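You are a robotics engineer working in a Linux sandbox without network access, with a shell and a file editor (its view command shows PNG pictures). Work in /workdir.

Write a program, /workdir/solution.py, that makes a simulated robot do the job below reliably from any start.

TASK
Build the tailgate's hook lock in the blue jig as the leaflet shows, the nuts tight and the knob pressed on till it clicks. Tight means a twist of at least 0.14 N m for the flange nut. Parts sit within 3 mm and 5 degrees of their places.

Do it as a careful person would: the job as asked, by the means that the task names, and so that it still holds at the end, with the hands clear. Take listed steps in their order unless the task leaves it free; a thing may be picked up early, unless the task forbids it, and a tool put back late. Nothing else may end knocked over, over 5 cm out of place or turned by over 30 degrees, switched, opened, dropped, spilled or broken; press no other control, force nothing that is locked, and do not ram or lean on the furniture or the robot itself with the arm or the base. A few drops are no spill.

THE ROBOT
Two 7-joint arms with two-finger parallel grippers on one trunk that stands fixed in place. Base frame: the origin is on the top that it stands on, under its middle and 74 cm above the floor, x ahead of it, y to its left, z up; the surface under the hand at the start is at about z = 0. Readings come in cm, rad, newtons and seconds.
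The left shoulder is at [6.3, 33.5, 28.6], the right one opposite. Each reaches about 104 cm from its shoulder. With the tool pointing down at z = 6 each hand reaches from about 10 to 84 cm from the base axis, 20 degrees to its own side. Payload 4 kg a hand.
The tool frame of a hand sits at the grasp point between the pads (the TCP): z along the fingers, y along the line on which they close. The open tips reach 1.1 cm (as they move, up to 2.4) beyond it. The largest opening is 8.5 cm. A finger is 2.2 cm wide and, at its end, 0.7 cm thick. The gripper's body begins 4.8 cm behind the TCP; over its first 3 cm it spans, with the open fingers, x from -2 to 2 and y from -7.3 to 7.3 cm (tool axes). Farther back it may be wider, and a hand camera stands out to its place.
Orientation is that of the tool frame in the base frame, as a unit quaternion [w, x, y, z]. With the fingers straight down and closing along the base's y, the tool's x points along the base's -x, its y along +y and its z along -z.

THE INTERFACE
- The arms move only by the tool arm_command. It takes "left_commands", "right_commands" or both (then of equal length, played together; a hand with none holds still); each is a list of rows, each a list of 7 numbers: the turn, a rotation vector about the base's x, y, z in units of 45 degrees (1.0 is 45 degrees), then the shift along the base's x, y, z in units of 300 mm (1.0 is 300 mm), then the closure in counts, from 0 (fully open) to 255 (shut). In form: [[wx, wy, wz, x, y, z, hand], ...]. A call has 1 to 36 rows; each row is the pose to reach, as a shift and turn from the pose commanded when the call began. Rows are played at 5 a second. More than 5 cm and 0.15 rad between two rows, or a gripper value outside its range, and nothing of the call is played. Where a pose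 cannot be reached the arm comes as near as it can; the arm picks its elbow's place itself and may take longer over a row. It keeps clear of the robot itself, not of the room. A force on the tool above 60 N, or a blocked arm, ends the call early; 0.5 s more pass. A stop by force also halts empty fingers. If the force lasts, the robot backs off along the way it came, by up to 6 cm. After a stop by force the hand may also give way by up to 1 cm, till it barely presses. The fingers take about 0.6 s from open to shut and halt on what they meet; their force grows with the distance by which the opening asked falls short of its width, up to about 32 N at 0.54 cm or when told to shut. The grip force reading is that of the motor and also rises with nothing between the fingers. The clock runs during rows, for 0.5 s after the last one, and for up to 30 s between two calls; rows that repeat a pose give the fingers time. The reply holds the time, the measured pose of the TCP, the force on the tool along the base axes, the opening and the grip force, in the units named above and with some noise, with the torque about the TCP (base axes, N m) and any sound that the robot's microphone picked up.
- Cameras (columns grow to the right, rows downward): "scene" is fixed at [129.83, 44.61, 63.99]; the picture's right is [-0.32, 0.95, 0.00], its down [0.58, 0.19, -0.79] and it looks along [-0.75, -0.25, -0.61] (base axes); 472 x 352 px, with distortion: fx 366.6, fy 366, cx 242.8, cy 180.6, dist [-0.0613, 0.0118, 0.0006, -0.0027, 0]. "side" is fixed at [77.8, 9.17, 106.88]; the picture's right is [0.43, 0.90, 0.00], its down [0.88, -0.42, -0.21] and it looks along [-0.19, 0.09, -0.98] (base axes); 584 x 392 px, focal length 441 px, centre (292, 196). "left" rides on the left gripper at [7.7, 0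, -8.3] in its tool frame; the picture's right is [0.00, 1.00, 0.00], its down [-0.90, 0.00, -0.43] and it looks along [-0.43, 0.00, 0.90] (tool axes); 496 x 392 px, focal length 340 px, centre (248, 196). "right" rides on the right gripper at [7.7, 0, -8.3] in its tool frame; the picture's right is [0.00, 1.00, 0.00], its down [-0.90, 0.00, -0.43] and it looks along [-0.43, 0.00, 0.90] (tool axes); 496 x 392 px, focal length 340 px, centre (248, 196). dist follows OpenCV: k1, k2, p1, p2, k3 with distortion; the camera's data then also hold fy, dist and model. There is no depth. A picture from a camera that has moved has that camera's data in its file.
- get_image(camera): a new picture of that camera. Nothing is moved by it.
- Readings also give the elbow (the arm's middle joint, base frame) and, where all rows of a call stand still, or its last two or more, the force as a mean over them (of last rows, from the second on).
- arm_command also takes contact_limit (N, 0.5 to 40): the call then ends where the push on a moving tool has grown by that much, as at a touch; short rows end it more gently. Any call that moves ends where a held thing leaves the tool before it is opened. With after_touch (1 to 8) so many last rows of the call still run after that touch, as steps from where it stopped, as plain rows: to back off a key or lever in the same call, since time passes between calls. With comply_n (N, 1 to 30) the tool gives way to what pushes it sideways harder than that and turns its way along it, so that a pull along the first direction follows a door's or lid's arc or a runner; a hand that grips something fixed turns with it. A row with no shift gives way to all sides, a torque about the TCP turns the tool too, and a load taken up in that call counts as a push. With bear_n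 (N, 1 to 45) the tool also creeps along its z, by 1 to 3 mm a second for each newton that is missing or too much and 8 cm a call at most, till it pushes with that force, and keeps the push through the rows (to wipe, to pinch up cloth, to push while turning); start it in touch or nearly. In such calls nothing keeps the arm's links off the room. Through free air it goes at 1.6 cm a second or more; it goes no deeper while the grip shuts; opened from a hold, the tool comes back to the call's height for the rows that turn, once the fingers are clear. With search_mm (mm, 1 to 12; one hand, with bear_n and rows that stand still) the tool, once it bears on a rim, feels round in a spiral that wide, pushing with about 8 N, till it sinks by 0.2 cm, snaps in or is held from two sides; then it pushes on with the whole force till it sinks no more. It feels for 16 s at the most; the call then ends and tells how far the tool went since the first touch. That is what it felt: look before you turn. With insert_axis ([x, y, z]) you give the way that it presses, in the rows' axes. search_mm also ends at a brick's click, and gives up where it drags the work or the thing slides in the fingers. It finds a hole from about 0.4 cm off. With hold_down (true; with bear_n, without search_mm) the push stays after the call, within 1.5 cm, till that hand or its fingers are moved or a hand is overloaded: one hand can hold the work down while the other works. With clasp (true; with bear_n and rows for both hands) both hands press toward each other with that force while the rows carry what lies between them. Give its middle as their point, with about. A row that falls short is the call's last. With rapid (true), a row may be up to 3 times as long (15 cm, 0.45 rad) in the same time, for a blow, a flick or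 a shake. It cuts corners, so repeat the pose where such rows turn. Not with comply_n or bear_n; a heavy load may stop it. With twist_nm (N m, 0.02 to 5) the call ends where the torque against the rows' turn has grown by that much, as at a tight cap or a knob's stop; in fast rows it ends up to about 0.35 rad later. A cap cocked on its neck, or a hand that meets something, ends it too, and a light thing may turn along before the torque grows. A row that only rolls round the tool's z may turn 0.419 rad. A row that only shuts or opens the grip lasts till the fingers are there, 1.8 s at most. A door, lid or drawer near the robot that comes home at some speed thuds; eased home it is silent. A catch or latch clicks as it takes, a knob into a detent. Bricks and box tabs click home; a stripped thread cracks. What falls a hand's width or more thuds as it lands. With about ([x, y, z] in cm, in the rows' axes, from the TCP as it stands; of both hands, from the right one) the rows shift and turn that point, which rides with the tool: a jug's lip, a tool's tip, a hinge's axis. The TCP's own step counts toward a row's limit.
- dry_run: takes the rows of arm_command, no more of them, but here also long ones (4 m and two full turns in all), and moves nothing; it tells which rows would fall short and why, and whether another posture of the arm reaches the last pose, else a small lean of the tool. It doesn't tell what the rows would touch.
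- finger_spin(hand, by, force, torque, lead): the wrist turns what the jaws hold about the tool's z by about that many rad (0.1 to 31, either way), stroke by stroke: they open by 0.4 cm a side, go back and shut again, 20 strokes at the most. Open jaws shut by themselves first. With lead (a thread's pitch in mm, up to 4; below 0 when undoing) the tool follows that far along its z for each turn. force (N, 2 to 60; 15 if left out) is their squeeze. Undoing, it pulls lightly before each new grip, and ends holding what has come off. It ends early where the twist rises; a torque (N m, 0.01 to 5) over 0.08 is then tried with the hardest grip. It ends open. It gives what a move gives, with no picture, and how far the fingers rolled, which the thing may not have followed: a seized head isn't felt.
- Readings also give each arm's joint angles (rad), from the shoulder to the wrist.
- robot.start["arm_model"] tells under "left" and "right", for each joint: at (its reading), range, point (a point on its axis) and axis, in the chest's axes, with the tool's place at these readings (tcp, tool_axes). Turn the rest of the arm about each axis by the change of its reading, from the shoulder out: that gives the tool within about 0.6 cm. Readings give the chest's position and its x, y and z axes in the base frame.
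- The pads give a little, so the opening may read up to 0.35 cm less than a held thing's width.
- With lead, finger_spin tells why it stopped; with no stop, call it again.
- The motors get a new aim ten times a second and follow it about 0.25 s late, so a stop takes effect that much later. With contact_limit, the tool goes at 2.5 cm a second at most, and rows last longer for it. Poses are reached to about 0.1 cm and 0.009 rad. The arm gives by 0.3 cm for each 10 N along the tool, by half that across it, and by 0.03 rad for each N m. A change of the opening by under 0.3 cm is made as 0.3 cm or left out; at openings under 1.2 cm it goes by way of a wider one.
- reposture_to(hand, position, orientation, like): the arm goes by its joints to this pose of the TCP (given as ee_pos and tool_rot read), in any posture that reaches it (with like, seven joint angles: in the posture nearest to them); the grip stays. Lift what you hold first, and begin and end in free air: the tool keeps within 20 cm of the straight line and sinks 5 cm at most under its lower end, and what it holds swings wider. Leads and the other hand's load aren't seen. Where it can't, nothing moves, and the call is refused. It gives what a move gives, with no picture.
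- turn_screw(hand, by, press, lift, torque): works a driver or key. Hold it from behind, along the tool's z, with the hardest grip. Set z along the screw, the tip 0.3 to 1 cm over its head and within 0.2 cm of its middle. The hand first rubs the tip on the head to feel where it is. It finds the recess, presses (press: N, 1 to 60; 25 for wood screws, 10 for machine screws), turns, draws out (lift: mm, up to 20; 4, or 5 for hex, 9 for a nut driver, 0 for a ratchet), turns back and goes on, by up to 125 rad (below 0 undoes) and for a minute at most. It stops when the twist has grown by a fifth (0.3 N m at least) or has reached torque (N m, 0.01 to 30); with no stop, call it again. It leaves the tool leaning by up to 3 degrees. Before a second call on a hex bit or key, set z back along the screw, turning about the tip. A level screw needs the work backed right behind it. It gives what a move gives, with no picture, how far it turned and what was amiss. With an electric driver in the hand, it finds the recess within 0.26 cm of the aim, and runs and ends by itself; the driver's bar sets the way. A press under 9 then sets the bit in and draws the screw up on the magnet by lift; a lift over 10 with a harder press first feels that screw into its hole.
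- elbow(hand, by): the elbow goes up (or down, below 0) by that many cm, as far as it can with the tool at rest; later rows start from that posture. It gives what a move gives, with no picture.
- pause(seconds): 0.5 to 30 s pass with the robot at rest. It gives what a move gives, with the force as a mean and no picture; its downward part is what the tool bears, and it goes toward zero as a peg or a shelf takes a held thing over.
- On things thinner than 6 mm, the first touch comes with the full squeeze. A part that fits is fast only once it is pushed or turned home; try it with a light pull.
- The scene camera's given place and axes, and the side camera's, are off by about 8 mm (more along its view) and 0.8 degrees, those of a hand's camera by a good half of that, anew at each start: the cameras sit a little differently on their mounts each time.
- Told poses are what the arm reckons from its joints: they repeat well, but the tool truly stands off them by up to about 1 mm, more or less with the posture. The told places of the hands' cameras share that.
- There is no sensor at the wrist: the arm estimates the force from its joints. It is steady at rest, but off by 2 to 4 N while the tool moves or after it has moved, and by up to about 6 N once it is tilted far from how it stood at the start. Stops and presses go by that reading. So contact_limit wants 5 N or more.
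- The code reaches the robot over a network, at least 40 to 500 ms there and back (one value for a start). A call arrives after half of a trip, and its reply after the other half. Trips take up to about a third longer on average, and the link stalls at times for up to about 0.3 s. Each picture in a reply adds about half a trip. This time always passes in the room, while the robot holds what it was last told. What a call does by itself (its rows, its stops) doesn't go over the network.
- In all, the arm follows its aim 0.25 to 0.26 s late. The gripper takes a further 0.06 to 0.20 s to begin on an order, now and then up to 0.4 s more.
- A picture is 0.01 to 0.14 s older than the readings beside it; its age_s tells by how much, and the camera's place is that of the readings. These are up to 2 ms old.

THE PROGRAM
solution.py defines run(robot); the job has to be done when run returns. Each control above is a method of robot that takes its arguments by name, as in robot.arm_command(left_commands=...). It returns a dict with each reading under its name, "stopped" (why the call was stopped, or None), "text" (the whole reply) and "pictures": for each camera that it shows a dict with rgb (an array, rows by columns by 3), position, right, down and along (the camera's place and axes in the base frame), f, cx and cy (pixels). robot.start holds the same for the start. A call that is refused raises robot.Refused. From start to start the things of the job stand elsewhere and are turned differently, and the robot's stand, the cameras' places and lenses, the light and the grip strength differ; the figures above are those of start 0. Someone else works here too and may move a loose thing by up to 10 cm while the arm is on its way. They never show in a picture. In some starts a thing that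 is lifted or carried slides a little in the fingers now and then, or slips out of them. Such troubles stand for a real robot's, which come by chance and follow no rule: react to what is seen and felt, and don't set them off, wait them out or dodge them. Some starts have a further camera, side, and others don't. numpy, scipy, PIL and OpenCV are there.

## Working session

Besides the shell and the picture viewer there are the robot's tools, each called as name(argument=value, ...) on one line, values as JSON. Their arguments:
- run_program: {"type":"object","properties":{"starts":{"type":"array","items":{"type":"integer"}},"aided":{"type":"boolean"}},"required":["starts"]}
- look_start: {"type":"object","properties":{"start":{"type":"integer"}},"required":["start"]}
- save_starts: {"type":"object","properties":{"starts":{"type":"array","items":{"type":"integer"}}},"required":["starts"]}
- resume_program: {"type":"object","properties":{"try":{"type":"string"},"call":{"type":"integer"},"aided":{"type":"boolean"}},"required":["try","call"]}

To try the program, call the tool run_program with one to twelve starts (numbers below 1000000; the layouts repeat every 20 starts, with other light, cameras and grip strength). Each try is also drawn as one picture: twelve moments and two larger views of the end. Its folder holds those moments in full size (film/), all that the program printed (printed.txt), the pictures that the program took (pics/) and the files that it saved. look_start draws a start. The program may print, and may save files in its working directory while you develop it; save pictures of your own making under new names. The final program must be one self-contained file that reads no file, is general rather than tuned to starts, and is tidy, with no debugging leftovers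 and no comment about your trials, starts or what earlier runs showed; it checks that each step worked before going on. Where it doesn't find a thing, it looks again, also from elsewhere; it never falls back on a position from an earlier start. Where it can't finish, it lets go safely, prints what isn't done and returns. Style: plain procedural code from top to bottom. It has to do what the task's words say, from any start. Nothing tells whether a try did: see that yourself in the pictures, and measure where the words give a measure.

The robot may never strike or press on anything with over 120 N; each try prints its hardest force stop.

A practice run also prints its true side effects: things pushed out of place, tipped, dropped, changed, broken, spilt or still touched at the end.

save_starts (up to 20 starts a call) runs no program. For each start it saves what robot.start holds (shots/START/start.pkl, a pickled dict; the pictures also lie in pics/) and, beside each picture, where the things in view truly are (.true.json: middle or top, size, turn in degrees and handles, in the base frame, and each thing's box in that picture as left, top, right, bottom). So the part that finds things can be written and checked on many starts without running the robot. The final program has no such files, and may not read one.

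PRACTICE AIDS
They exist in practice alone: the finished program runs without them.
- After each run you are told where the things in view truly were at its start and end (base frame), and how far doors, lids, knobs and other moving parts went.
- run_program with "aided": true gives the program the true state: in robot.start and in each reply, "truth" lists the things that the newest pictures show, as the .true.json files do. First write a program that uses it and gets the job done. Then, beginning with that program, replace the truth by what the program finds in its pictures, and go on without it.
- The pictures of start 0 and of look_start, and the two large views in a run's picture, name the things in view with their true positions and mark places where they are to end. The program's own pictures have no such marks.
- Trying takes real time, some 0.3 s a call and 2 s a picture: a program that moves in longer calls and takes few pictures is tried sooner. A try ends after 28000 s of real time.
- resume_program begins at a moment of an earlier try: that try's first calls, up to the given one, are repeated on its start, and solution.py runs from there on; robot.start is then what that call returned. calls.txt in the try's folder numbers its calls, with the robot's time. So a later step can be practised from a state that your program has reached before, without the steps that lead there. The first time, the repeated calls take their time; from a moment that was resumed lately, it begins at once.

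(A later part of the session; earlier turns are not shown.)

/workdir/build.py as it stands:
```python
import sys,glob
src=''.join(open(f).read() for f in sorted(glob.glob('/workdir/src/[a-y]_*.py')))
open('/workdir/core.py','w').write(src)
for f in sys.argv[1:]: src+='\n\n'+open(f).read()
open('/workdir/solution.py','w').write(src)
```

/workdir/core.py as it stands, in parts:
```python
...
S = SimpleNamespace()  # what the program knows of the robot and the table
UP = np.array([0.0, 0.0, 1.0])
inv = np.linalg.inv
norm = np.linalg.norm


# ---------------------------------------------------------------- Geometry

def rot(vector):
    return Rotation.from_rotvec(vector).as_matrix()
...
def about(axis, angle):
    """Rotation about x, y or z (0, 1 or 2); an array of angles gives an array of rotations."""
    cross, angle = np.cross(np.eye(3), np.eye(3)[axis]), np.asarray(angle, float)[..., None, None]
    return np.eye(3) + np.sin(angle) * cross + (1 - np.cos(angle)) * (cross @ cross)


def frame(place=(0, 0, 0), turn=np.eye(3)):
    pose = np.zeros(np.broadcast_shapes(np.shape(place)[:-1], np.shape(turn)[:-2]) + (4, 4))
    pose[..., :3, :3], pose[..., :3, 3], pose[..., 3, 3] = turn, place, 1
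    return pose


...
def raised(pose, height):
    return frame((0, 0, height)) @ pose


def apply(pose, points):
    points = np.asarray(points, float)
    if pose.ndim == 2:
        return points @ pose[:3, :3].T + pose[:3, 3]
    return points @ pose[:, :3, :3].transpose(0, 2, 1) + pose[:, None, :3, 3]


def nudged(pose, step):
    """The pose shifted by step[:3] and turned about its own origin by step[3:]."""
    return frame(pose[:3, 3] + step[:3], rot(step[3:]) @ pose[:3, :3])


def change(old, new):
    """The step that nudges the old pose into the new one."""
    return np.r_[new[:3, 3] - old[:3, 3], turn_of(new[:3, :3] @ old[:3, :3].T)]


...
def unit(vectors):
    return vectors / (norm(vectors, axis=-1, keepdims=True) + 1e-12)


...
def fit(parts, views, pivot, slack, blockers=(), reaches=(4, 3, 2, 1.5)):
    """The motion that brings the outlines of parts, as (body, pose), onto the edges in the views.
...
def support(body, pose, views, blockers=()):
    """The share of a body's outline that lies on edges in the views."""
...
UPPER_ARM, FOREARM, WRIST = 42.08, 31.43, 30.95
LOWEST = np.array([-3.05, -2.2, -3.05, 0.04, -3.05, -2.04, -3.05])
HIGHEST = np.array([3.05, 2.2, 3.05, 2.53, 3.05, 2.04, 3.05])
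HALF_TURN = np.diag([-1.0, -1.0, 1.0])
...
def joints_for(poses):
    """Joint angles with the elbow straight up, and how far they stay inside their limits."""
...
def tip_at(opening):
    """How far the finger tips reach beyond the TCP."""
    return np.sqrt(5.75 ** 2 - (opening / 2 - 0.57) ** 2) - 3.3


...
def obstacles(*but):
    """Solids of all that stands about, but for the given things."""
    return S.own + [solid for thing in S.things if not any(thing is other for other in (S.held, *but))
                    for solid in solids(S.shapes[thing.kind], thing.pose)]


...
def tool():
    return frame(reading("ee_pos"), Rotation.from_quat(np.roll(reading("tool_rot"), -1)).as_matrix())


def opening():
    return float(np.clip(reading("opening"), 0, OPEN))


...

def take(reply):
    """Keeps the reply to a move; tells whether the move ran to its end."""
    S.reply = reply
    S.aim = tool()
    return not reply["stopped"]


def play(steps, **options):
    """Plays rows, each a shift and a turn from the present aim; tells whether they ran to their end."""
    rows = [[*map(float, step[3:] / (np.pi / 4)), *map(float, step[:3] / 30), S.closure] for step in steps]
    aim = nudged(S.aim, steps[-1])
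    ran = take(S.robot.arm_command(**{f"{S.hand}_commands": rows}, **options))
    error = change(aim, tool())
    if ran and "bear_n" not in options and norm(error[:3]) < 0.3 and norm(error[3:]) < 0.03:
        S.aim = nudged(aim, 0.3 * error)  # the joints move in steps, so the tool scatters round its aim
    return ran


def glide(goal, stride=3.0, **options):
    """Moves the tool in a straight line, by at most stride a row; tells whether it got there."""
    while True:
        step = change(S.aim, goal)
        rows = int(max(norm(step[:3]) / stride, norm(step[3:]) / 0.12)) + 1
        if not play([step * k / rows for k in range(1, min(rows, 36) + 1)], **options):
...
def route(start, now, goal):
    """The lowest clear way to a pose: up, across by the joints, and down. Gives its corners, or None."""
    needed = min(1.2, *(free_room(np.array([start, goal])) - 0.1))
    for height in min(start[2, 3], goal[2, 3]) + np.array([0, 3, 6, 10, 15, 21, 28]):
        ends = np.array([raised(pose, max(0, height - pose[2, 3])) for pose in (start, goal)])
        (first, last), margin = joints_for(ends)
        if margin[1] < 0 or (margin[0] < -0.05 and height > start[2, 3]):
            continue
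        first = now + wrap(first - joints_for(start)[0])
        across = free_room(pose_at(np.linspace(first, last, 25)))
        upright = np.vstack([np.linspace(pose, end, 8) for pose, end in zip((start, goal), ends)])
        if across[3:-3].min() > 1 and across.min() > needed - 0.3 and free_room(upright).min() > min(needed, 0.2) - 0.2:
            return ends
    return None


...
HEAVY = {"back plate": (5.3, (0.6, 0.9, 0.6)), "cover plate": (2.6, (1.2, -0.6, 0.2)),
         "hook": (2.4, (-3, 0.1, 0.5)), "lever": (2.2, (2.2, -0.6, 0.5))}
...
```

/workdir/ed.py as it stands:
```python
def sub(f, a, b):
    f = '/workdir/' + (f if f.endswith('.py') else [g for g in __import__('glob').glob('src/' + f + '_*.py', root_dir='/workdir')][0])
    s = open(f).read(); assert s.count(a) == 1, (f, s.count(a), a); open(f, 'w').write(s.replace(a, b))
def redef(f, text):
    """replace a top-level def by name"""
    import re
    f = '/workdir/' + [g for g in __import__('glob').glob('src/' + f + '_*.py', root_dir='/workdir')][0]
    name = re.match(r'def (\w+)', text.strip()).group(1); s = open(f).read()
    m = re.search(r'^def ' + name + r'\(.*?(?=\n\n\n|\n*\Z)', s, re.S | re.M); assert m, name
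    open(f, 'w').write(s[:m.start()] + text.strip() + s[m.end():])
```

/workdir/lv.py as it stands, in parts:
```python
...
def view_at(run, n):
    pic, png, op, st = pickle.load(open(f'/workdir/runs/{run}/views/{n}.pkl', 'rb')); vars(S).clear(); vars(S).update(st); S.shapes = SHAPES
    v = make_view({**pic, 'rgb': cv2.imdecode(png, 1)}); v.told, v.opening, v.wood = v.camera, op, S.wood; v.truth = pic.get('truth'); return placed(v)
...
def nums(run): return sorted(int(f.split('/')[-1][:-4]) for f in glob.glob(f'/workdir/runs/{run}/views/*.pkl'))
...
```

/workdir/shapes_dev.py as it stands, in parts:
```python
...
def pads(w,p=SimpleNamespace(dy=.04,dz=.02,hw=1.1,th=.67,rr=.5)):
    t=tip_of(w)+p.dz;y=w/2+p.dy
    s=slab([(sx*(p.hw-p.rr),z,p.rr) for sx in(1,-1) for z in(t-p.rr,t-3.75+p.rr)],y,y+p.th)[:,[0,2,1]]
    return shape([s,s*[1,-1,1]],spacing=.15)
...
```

View /workdir/v/b.png

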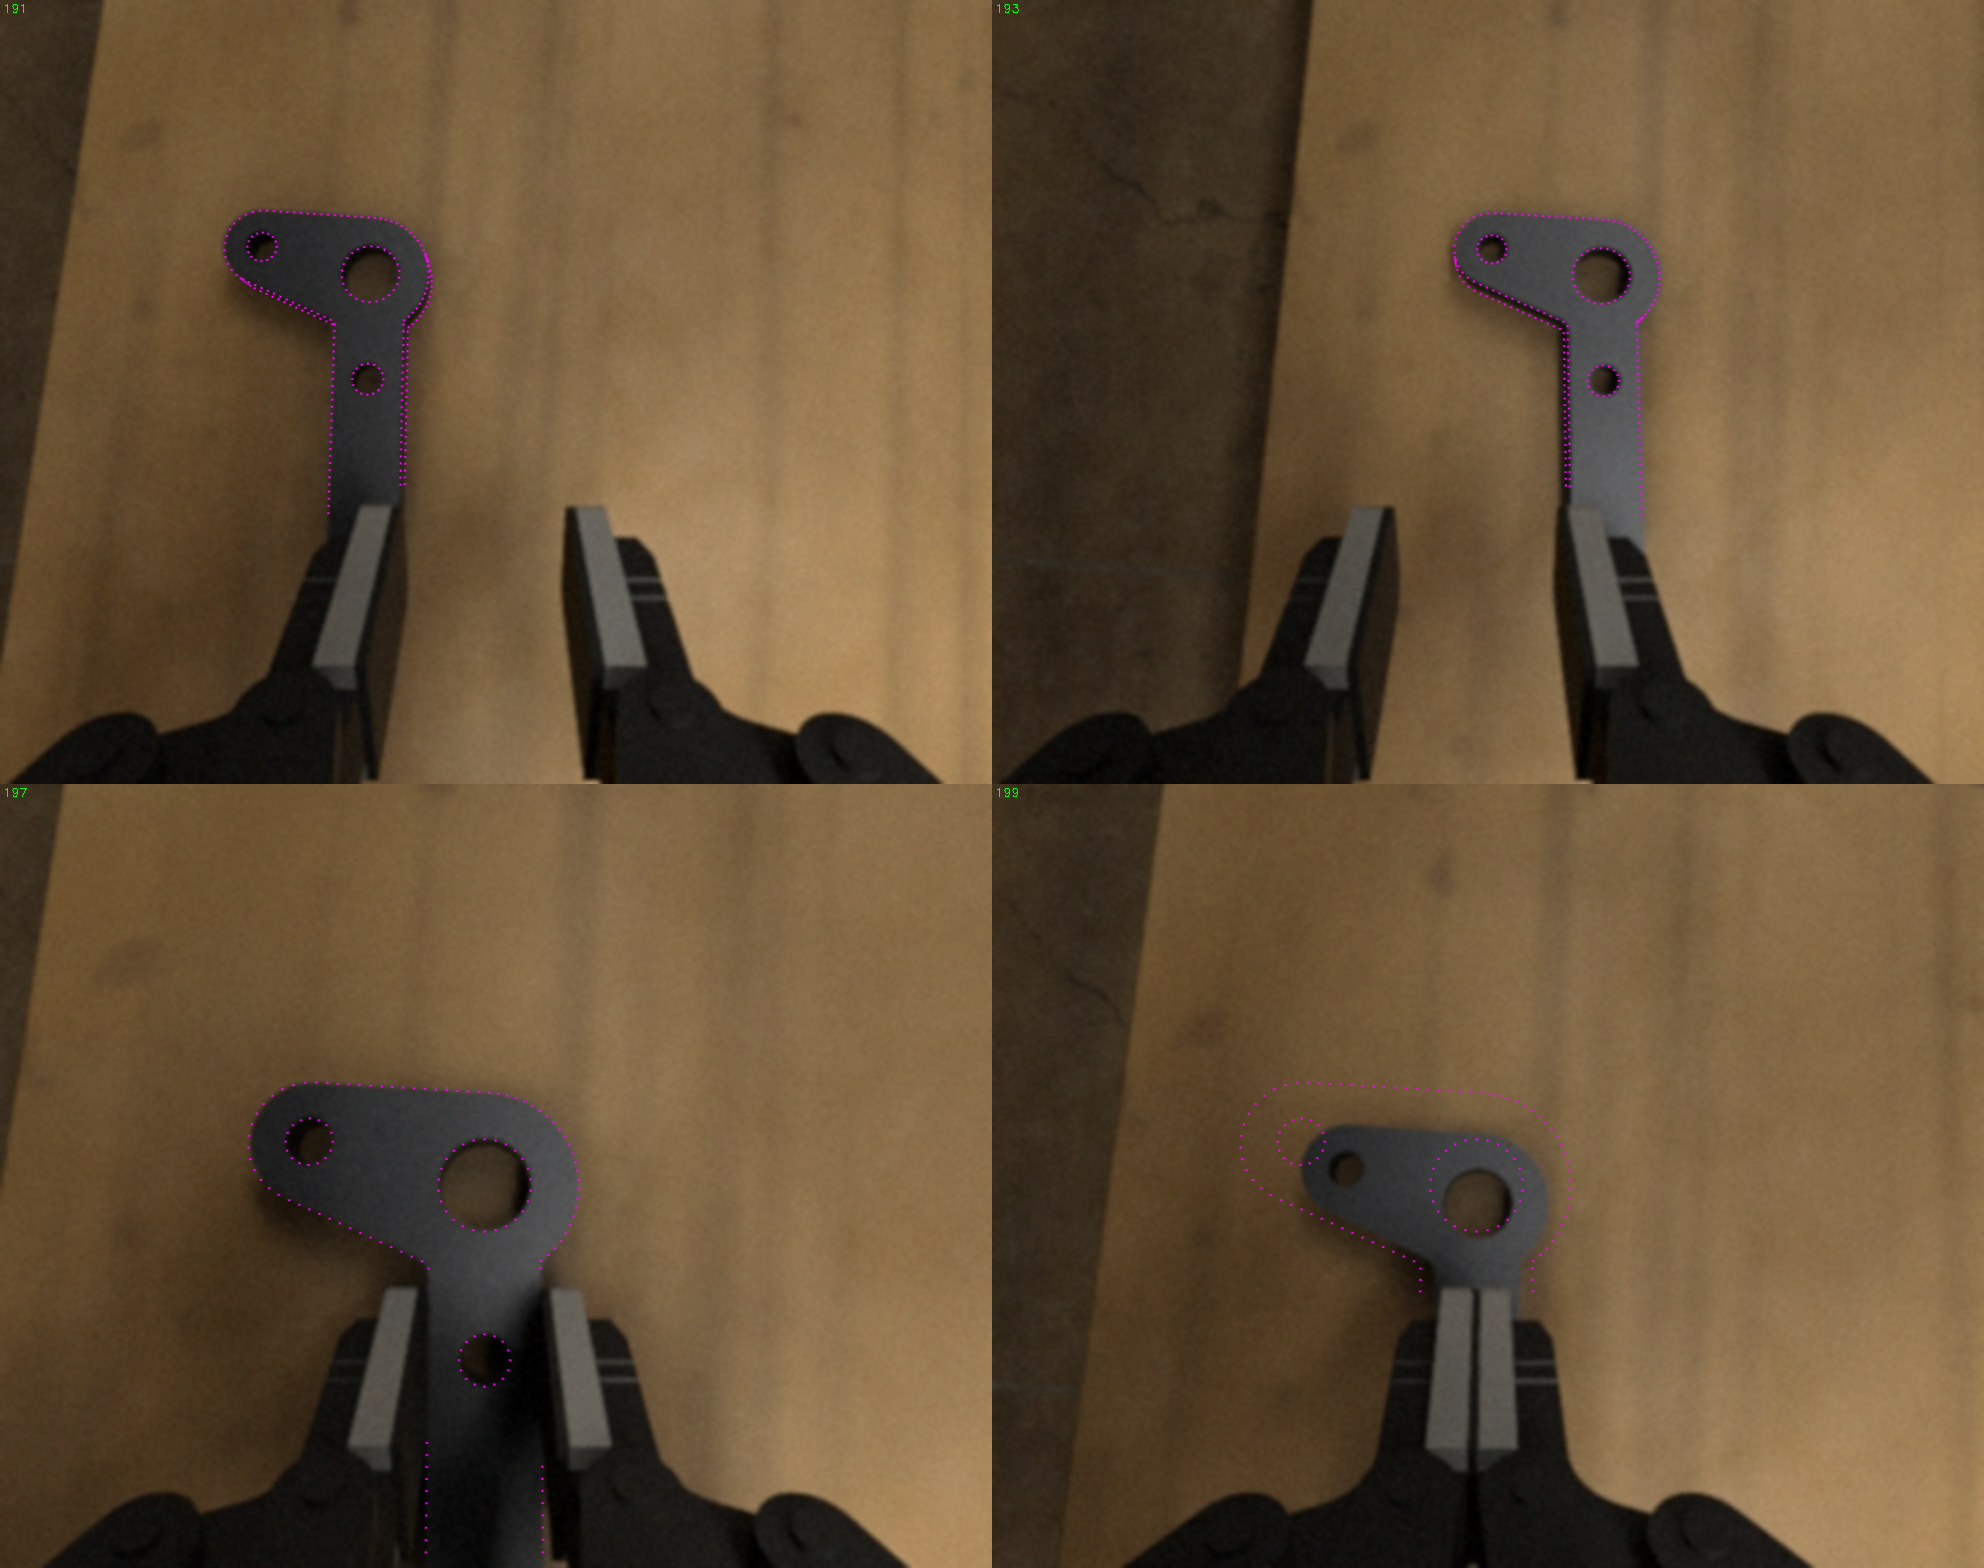

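```bash
cd /workdir && cat > e.py <<'E'
exec(open('ed.py').read())
sub('d', '''LOWEST = np.array([-3.05, -2.2, -3.05, 0.04, -3.05, -2.04, -3.05])
HIGHEST = np.array([3.05, 2.2, 3.05, 2.53, 3.05, 2.04, 3.05])''',
'''LOWEST = np.array([-1.7, -2.2, -3.05, 0.04, -3.05, -2.0, -2.92])  # the joints' ranges, as far as they are used
HIGHEST = np.array([1.7, 2.2, 3.05, 2.53, 3.05, 2.0, 2.92])''')
sub('a', '''norm = np.linalg.norm
''', '''norm = np.linalg.norm


class Slipped(Exception):
    """The held part has left the fingers."""
''')
redef('d', '''
def take(reply):
    """Keeps the reply to a move; tells whether the move ran to its end."""
    S.reply = reply
    S.aim = tool()
    if S.held is not None and (opening() < 0.3 * S.width or "left the tool" in (reply["stopped"] or "")):
        raise Slipped
    return not reply["stopped"]
''')
redef('d', '''
def play(steps, **options):
    """Plays rows, each a shift and a turn from the present aim; tells whether the tool got to their end."""
    rows = [[*map(float, step[3:] / (np.pi / 4)), *map(float, step[:3] / 30), S.closure] for step in steps]
    aim = nudged(S.aim, steps[-1])
    try:
        ran = take(S.robot.arm_command(**{f"{S.hand}_commands": rows}, **options))
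    except S.robot.Refused:
        return False
    if not ran or "bear_n" in options:
        return ran
    error = change(aim, tool())
    if norm(error[:3]) < 0.3 and norm(error[3:]) < 0.03:
        S.aim = nudged(aim, 0.3 * error)  # the joints move in steps, so the tool scatters round its aim
    return norm(error[:3]) < 1 and norm(error[3:]) < 0.1
''')
sub('d', '''        if margin[1] < 0 or (margin[0] < -0.05 and height > start[2, 3]):''',
'''        if margin[1] < 0 or margin[0] < min(0, joints_for(start)[1]) - 0.05:''')
redef('h', '''
def check_grip(view, fresh=False):
    """Measures how the held part sits in the fingers, and tells whether it could.

    One picture hardly tells a small part's height from its place along the pads. So the height is trusted while
    the grip is fresh, and later the place is, since a part slides downward.
    """
    body, pose, blockers = S.shapes[S.held.kind], view.tool @ S.grip, obstacles()
    closing = view.tool[:3, 1]
    level = unit(np.cross(closing, UP))
    pivot = frame(apply(view.tool, (0, 0, tip_at(view.opening) - 0.7)), np.c_[level, closing, np.cross(level, closing)])
    if np.ptp(body.corners, axis=0).max() > 5:
        slack = (0.05, 0.05, 0.05, 0.02, 0.02, 0.02)
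    else:
        slack = (0.1, 0.05, 0.006, 0.001, 0.003, 0.001) if fresh else (0.012, 0.03, 0.2, 0.001, 0.003, 0.001)
    guesses = [(0, slide, 0.05 * slide) for slide in ((0,) if fresh else (0, 0.3, 0.6, 0.9))]
    guesses += [(tilt, slide, 0.15) for slide in (0, 0.4) for tilt in (-0.1, 0.1, -0.2, 0.2, -0.35, 0.35)]
    match, best = 0, pose
    for tilt, slide, doubt in guesses:
        if match + doubt < 0.85:
            start = raised(pivot @ frame(turn=about(1, tilt)) @ inv(pivot) @ pose, -slide)
            wide = np.maximum(slack, (0.1, 0, 0.1, 0, 0.05, 0)) if tilt else slack
            start = fit([(body, start)], [view], pivot, wide, blockers, (8, 5, 3, 2, 1.5)) @ start
            score = support(body, start, [view], blockers) - doubt
            if score > match:
                match, best = score, start
    note("grip", S.held.kind, match, change(inv(pivot) @ pose, inv(pivot) @ best), view.opening)
    if match > 0.3:
        S.grip = inv(view.tool) @ best
    return match > 0.3
''')
E
python e.py && python build.py && cat > t3.py <<'E'
exec(open('lv.py').read().split("if __name__")[0])
import sys
def note(*w): print('(%.2f|%.2f %.2f %.2f r%.2f)' % (w[2], *w[3][:3], w[3][4]), end=' ')
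for run in sys.argv[1:]:
    grip=None
    for n in nums(run):
        v=view_at(run,n)
        if S.held is None or v.opening<.05 or (grip is not None and v.opening>w+.5): 
            if S.held is None: grip=None
            continue
        if S.held.kind in HEAVY or S.held.kind in('link bar',): continue
        if grip is None: print('\n',n,S.held.kind,end=': '); w=v.opening; check_grip(v,True)
        else: S.grip=grip; check_grip(v)
        grip=S.grip
E
python t3.py 021_start1 > o1.txt & python t3.py 021_start9 021_start0 > o2.txt; wait; cat o1.txt o2.txt
```

```text
 77 buffer: (0.80|-0.05 -0.01 -0.00 r-0.00) (0.85|0.00 -0.00 -0.01 r-0.00) (0.76|0.00 0.00 -0.01 r-0.00) (0.70|0.00 0.00 0.01 r-0.00) (0.66|0.00 -0.01 -0.01 r0.00) 
 101 bush: (0.71|-0.04 0.02 -0.00 r-0.00) (0.84|0.00 -0.02 -0.09 r-0.00) (0.84|0.00 -0.01 -0.00 r-0.00) (0.89|0.00 -0.00 -0.00 r-0.00) (0.96|0.00 0.02 0.02 r-0.00) 
 124 bush: (0.70|-0.04 -0.01 -0.00 r0.00) (0.80|0.00 0.01 -0.22 r-0.00) (0.79|0.00 -0.00 -0.60 r-0.00) (0.90|0.00 0.00 -0.00 r-0.00) (0.81|0.00 -0.01 -0.01 r-0.00) 
 145 washer: (0.87|-0.01 -0.02 -0.00 r0.00) (0.92|0.00 0.00 -0.01 r-0.00) (0.96|0.00 0.01 -0.05 r0.00) (0.98|0.00 -0.00 -0.00 r0.00) (0.91|0.00 0.01 -0.02 r0.00) 
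 167 washer: (0.92|-0.00 -0.02 -0.00 r-0.00) (0.98|0.00 0.02 0.01 r0.00) (0.95|0.00 0.00 -0.00 r0.00) (0.97|0.00 -0.00 0.00 r0.00) (0.85|0.00 0.00 -0.02 r0.00) 
 277 link pin: (0.93|0.02 0.01 0.00 r0.00) (0.97|-0.00 -0.01 0.00 r0.00) (0.86|-0.01 -0.00 0.01 r0.00) (0.88|-0.01 -0.00 0.00 r0.00) (0.85|-0.00 0.01 -0.00 r0.00) 
 297 link pin: (0.91|0.05 -0.00 0.00 r-0.00) (0.90|-0.01 -0.00 -0.02 r0.00) (0.93|-0.01 0.00 0.02 r0.00) (0.90|-0.01 0.01 -0.01 r0.00) (0.90|0.00 -0.00 -0.00 r0.00) 
 318 collar: (0.86|-0.06 0.00 -0.00 r-0.00) (0.93|0.00 0.00 -0.01 r-0.00) (0.82|0.00 -0.00 -0.00 r-0.00) (0.90|0.00 0.00 -0.00 r-0.00) (0.87|-0.00 -0.00 0.01 r-0.00) 
 341 collar: (0.71|0.03 -0.02 -0.00 r0.00) (0.92|0.00 0.01 -0.14 r-0.00) (0.94|0.00 0.01 -0.00 r-0.00) (0.82|-0.01 0.01 -0.16 r0.00) (0.79|0.02 -0.01 0.05 r-0.00) 
 389 nut: (0.93|-0.02 -0.00 0.00 r-0.00) (0.93|-0.00 0.00 0.00 r-0.00) (0.87|-0.00 -0.01 0.00 r-0.00) (0.89|-0.00 -0.00 -0.00 r-0.00) (0.92|-0.00 0.01 0.00 r-0.00) 
 419 nut: (0.85|-0.02 0.00 -0.00 r-0.00) (0.88|0.00 -0.00 -0.01 r-0.00) (0.85|-0.00 -0.01 -0.01 r-0.00) (0.86|-0.00 0.01 0.00 r-0.00) (0.88|0.00 -0.00 -0.00 r-0.00) 
 450 nut: (0.91|0.01 -0.00 0.00 r-0.00) (0.87|-0.00 0.00 0.10 r0.00) (0.84|0.01 -0.01 -0.08 r-0.00) 
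 467 nut: (0.83|-0.05 -0.00 0.00 r-0.00) (0.89|0.00 -0.00 0.01 r-0.00) (0.91|0.00 -0.00 -0.01 r-0.00) (0.91|0.00 -0.00 -0.00 r-0.00) (0.87|0.00 0.00 -0.00 r-0.00) 
 498 safety pin: (0.93|-0.10 -0.00 0.05 r-0.00) (0.89|-0.01 -0.03 0.00 r0.00) 
 81 buffer: (0.85|0.01 0.00 -0.00 r-0.00) (0.73|0.00 -0.00 0.00 r-0.00) (0.60|0.15 -0.00 0.00 r-0.08) (0.75|0.00 0.00 -0.00 r0.00) (0.68|-0.00 0.01 0.01 r0.00) 
 105 bush: (0.94|-0.12 0.01 -0.00 r-0.00) (0.86|0.00 0.01 -0.01 r-0.00) (0.77|0.00 -0.00 -0.06 r-0.00) (0.74|0.00 0.00 -0.01 r-0.00) (0.77|0.00 -0.02 0.15 r-0.00) 
 128 bush: (0.90|0.02 -0.01 -0.00 r0.00) (0.85|0.00 0.00 0.00 r-0.00) (0.79|0.00 0.00 -0.05 r-0.00) (0.81|0.00 -0.00 -0.02 r-0.00) (0.83|-0.00 -0.01 -0.02 r-0.00) 
 152 washer: (0.85|0.09 -0.00 -0.00 r0.00) (0.88|0.00 -0.00 -0.00 r0.00) (0.71|0.01 0.00 -0.03 r0.00) (0.72|0.01 0.00 -0.00 r0.00) (0.71|0.00 0.01 0.01 r0.00) 
 174 washer: (0.83|0.04 0.01 0.00 r-0.00) (0.88|0.00 0.00 0.01 r0.00) (0.78|0.00 -0.01 -0.01 r0.00) (0.74|0.00 -0.00 0.00 r0.00) (0.66|0.00 -0.01 -0.00 r0.00) 
 88 buffer: (0.79|-0.01 0.00 -0.00 r-0.00) (0.78|0.01 -0.00 -0.01 r-0.00) (0.66|0.00 -0.00 -0.01 r-0.00) (0.68|0.00 -0.00 0.00 r-0.00) (0.63|0.00 -0.01 -0.01 r0.00) 
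 111 bush: (0.66|-0.03 0.00 -0.00 r0.00) (0.79|0.00 0.03 -0.08 r-0.00) (0.87|0.00 -0.02 -0.02 r-0.00) (0.79|0.00 0.00 0.00 r-0.00) (0.86|-0.00 0.01 -0.01 r-0.00) 
 134 bush: (0.86|0.02 -0.01 0.00 r-0.00) (0.93|0.00 0.00 0.00 r-0.00) (0.83|0.00 0.00 -0.00 r-0.00) (0.88|0.00 0.00 0.00 r-0.00) (0.85|0.00 0.01 0.01 r-0.00) 
 158 washer: (0.86|-0.04 -0.01 -0.00 r-0.00) (0.97|0.00 0.00 -0.00 r0.00) (0.88|0.00 -0.00 -0.02 r0.00) (0.94|0.01 0.01 -0.01 r0.00) (0.87|0.00 -0.01 -0.02 r-0.00) 
 180 washer: (0.92|-0.03 0.00 0.00 r-0.00) (0.95|0.00 -0.01 -0.00 r0.00) (0.93|0.00 0.00 -0.02 r-0.00) (0.88|0.00 -0.00 -0.01 r-0.00) (0.84|0.00 0.00 -0.02 r-0.00) 
 288 link pin: (0.90|-0.05 0.01 0.00 r-0.00) (0.96|-0.00 -0.01 -0.00 r-0.00) (0.86|-0.00 0.01 0.00 r0.00) (0.96|-0.00 -0.00 0.00 r0.00) (0.94|-0.00 0.01 0.00 r0.00) 
 308 link pin: (0.93|-0.05 -0.02 0.00 r-0.00) (0.97|-0.00 0.01 0.00 r-0.00) (0.97|-0.00 -0.00 -0.00 r0.00) (0.95|-0.00 0.01 0.00 r0.00) (0.91|-0.00 -0.01 0.00 r0.00) 
 329 collar: (0.86|0.07 0.01 -0.00 r-0.00) (0.81|0.00 -0.00 -0.01 r-0.00) (0.90|0.01 -0.00 -0.01 r-0.00) (0.92|0.01 -0.00 -0.01 r-0.00) (0.94|0.00 0.00 -0.00 r0.00) 
 352 collar: (0.81|-0.09 0.03 -0.00 r-0.00) (0.75|0.00 0.00 -0.01 r-0.00) (0.71|0.00 -0.04 -0.02 r0.00) (0.72|0.00 -0.00 -0.01 r0.00) (0.92|0.00 -0.00 0.05 r-0.00) 
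 400 nut: (0.85|0.02 -0.01 0.00 r-0.00) (0.88|-0.00 0.00 -0.00 r-0.00) (0.80|-0.00 -0.01 -0.01 r-0.00) (0.76|-0.00 -0.00 -0.00 r-0.00) (0.82|-0.00 -0.01 -0.00 r-0.00) 
 430 nut: (0.85|-0.04 -0.00 0.00 r-0.00) (0.96|-0.00 0.00 0.01 r-0.00) (0.86|0.00 -0.01 0.00 r-0.00) (0.89|0.00 0.01 -0.00 r0.00) (0.90|0.00 0.00 -0.00 r-0.00) 
 461 nut: (0.86|-0.04 0.00 0.00 r-0.00) (0.88|0.00 0.00 0.02 r-0.00) (0.86|0.00 -0.01 -0.01 r-0.00) (0.85|0.00 -0.00 -0.00 r0.00) (0.91|0.00 0.00 -0.01 r-0.00) 
 492 safety pin: (0.89|-0.02 -0.03 0.06 r-0.01) (0.84|-0.02 0.01 0.01 r-0.00) (0.92|0.05 -0.03 -0.00 r0.00) (0.92|0.01 0.00 0.02 r-0.00) 
```

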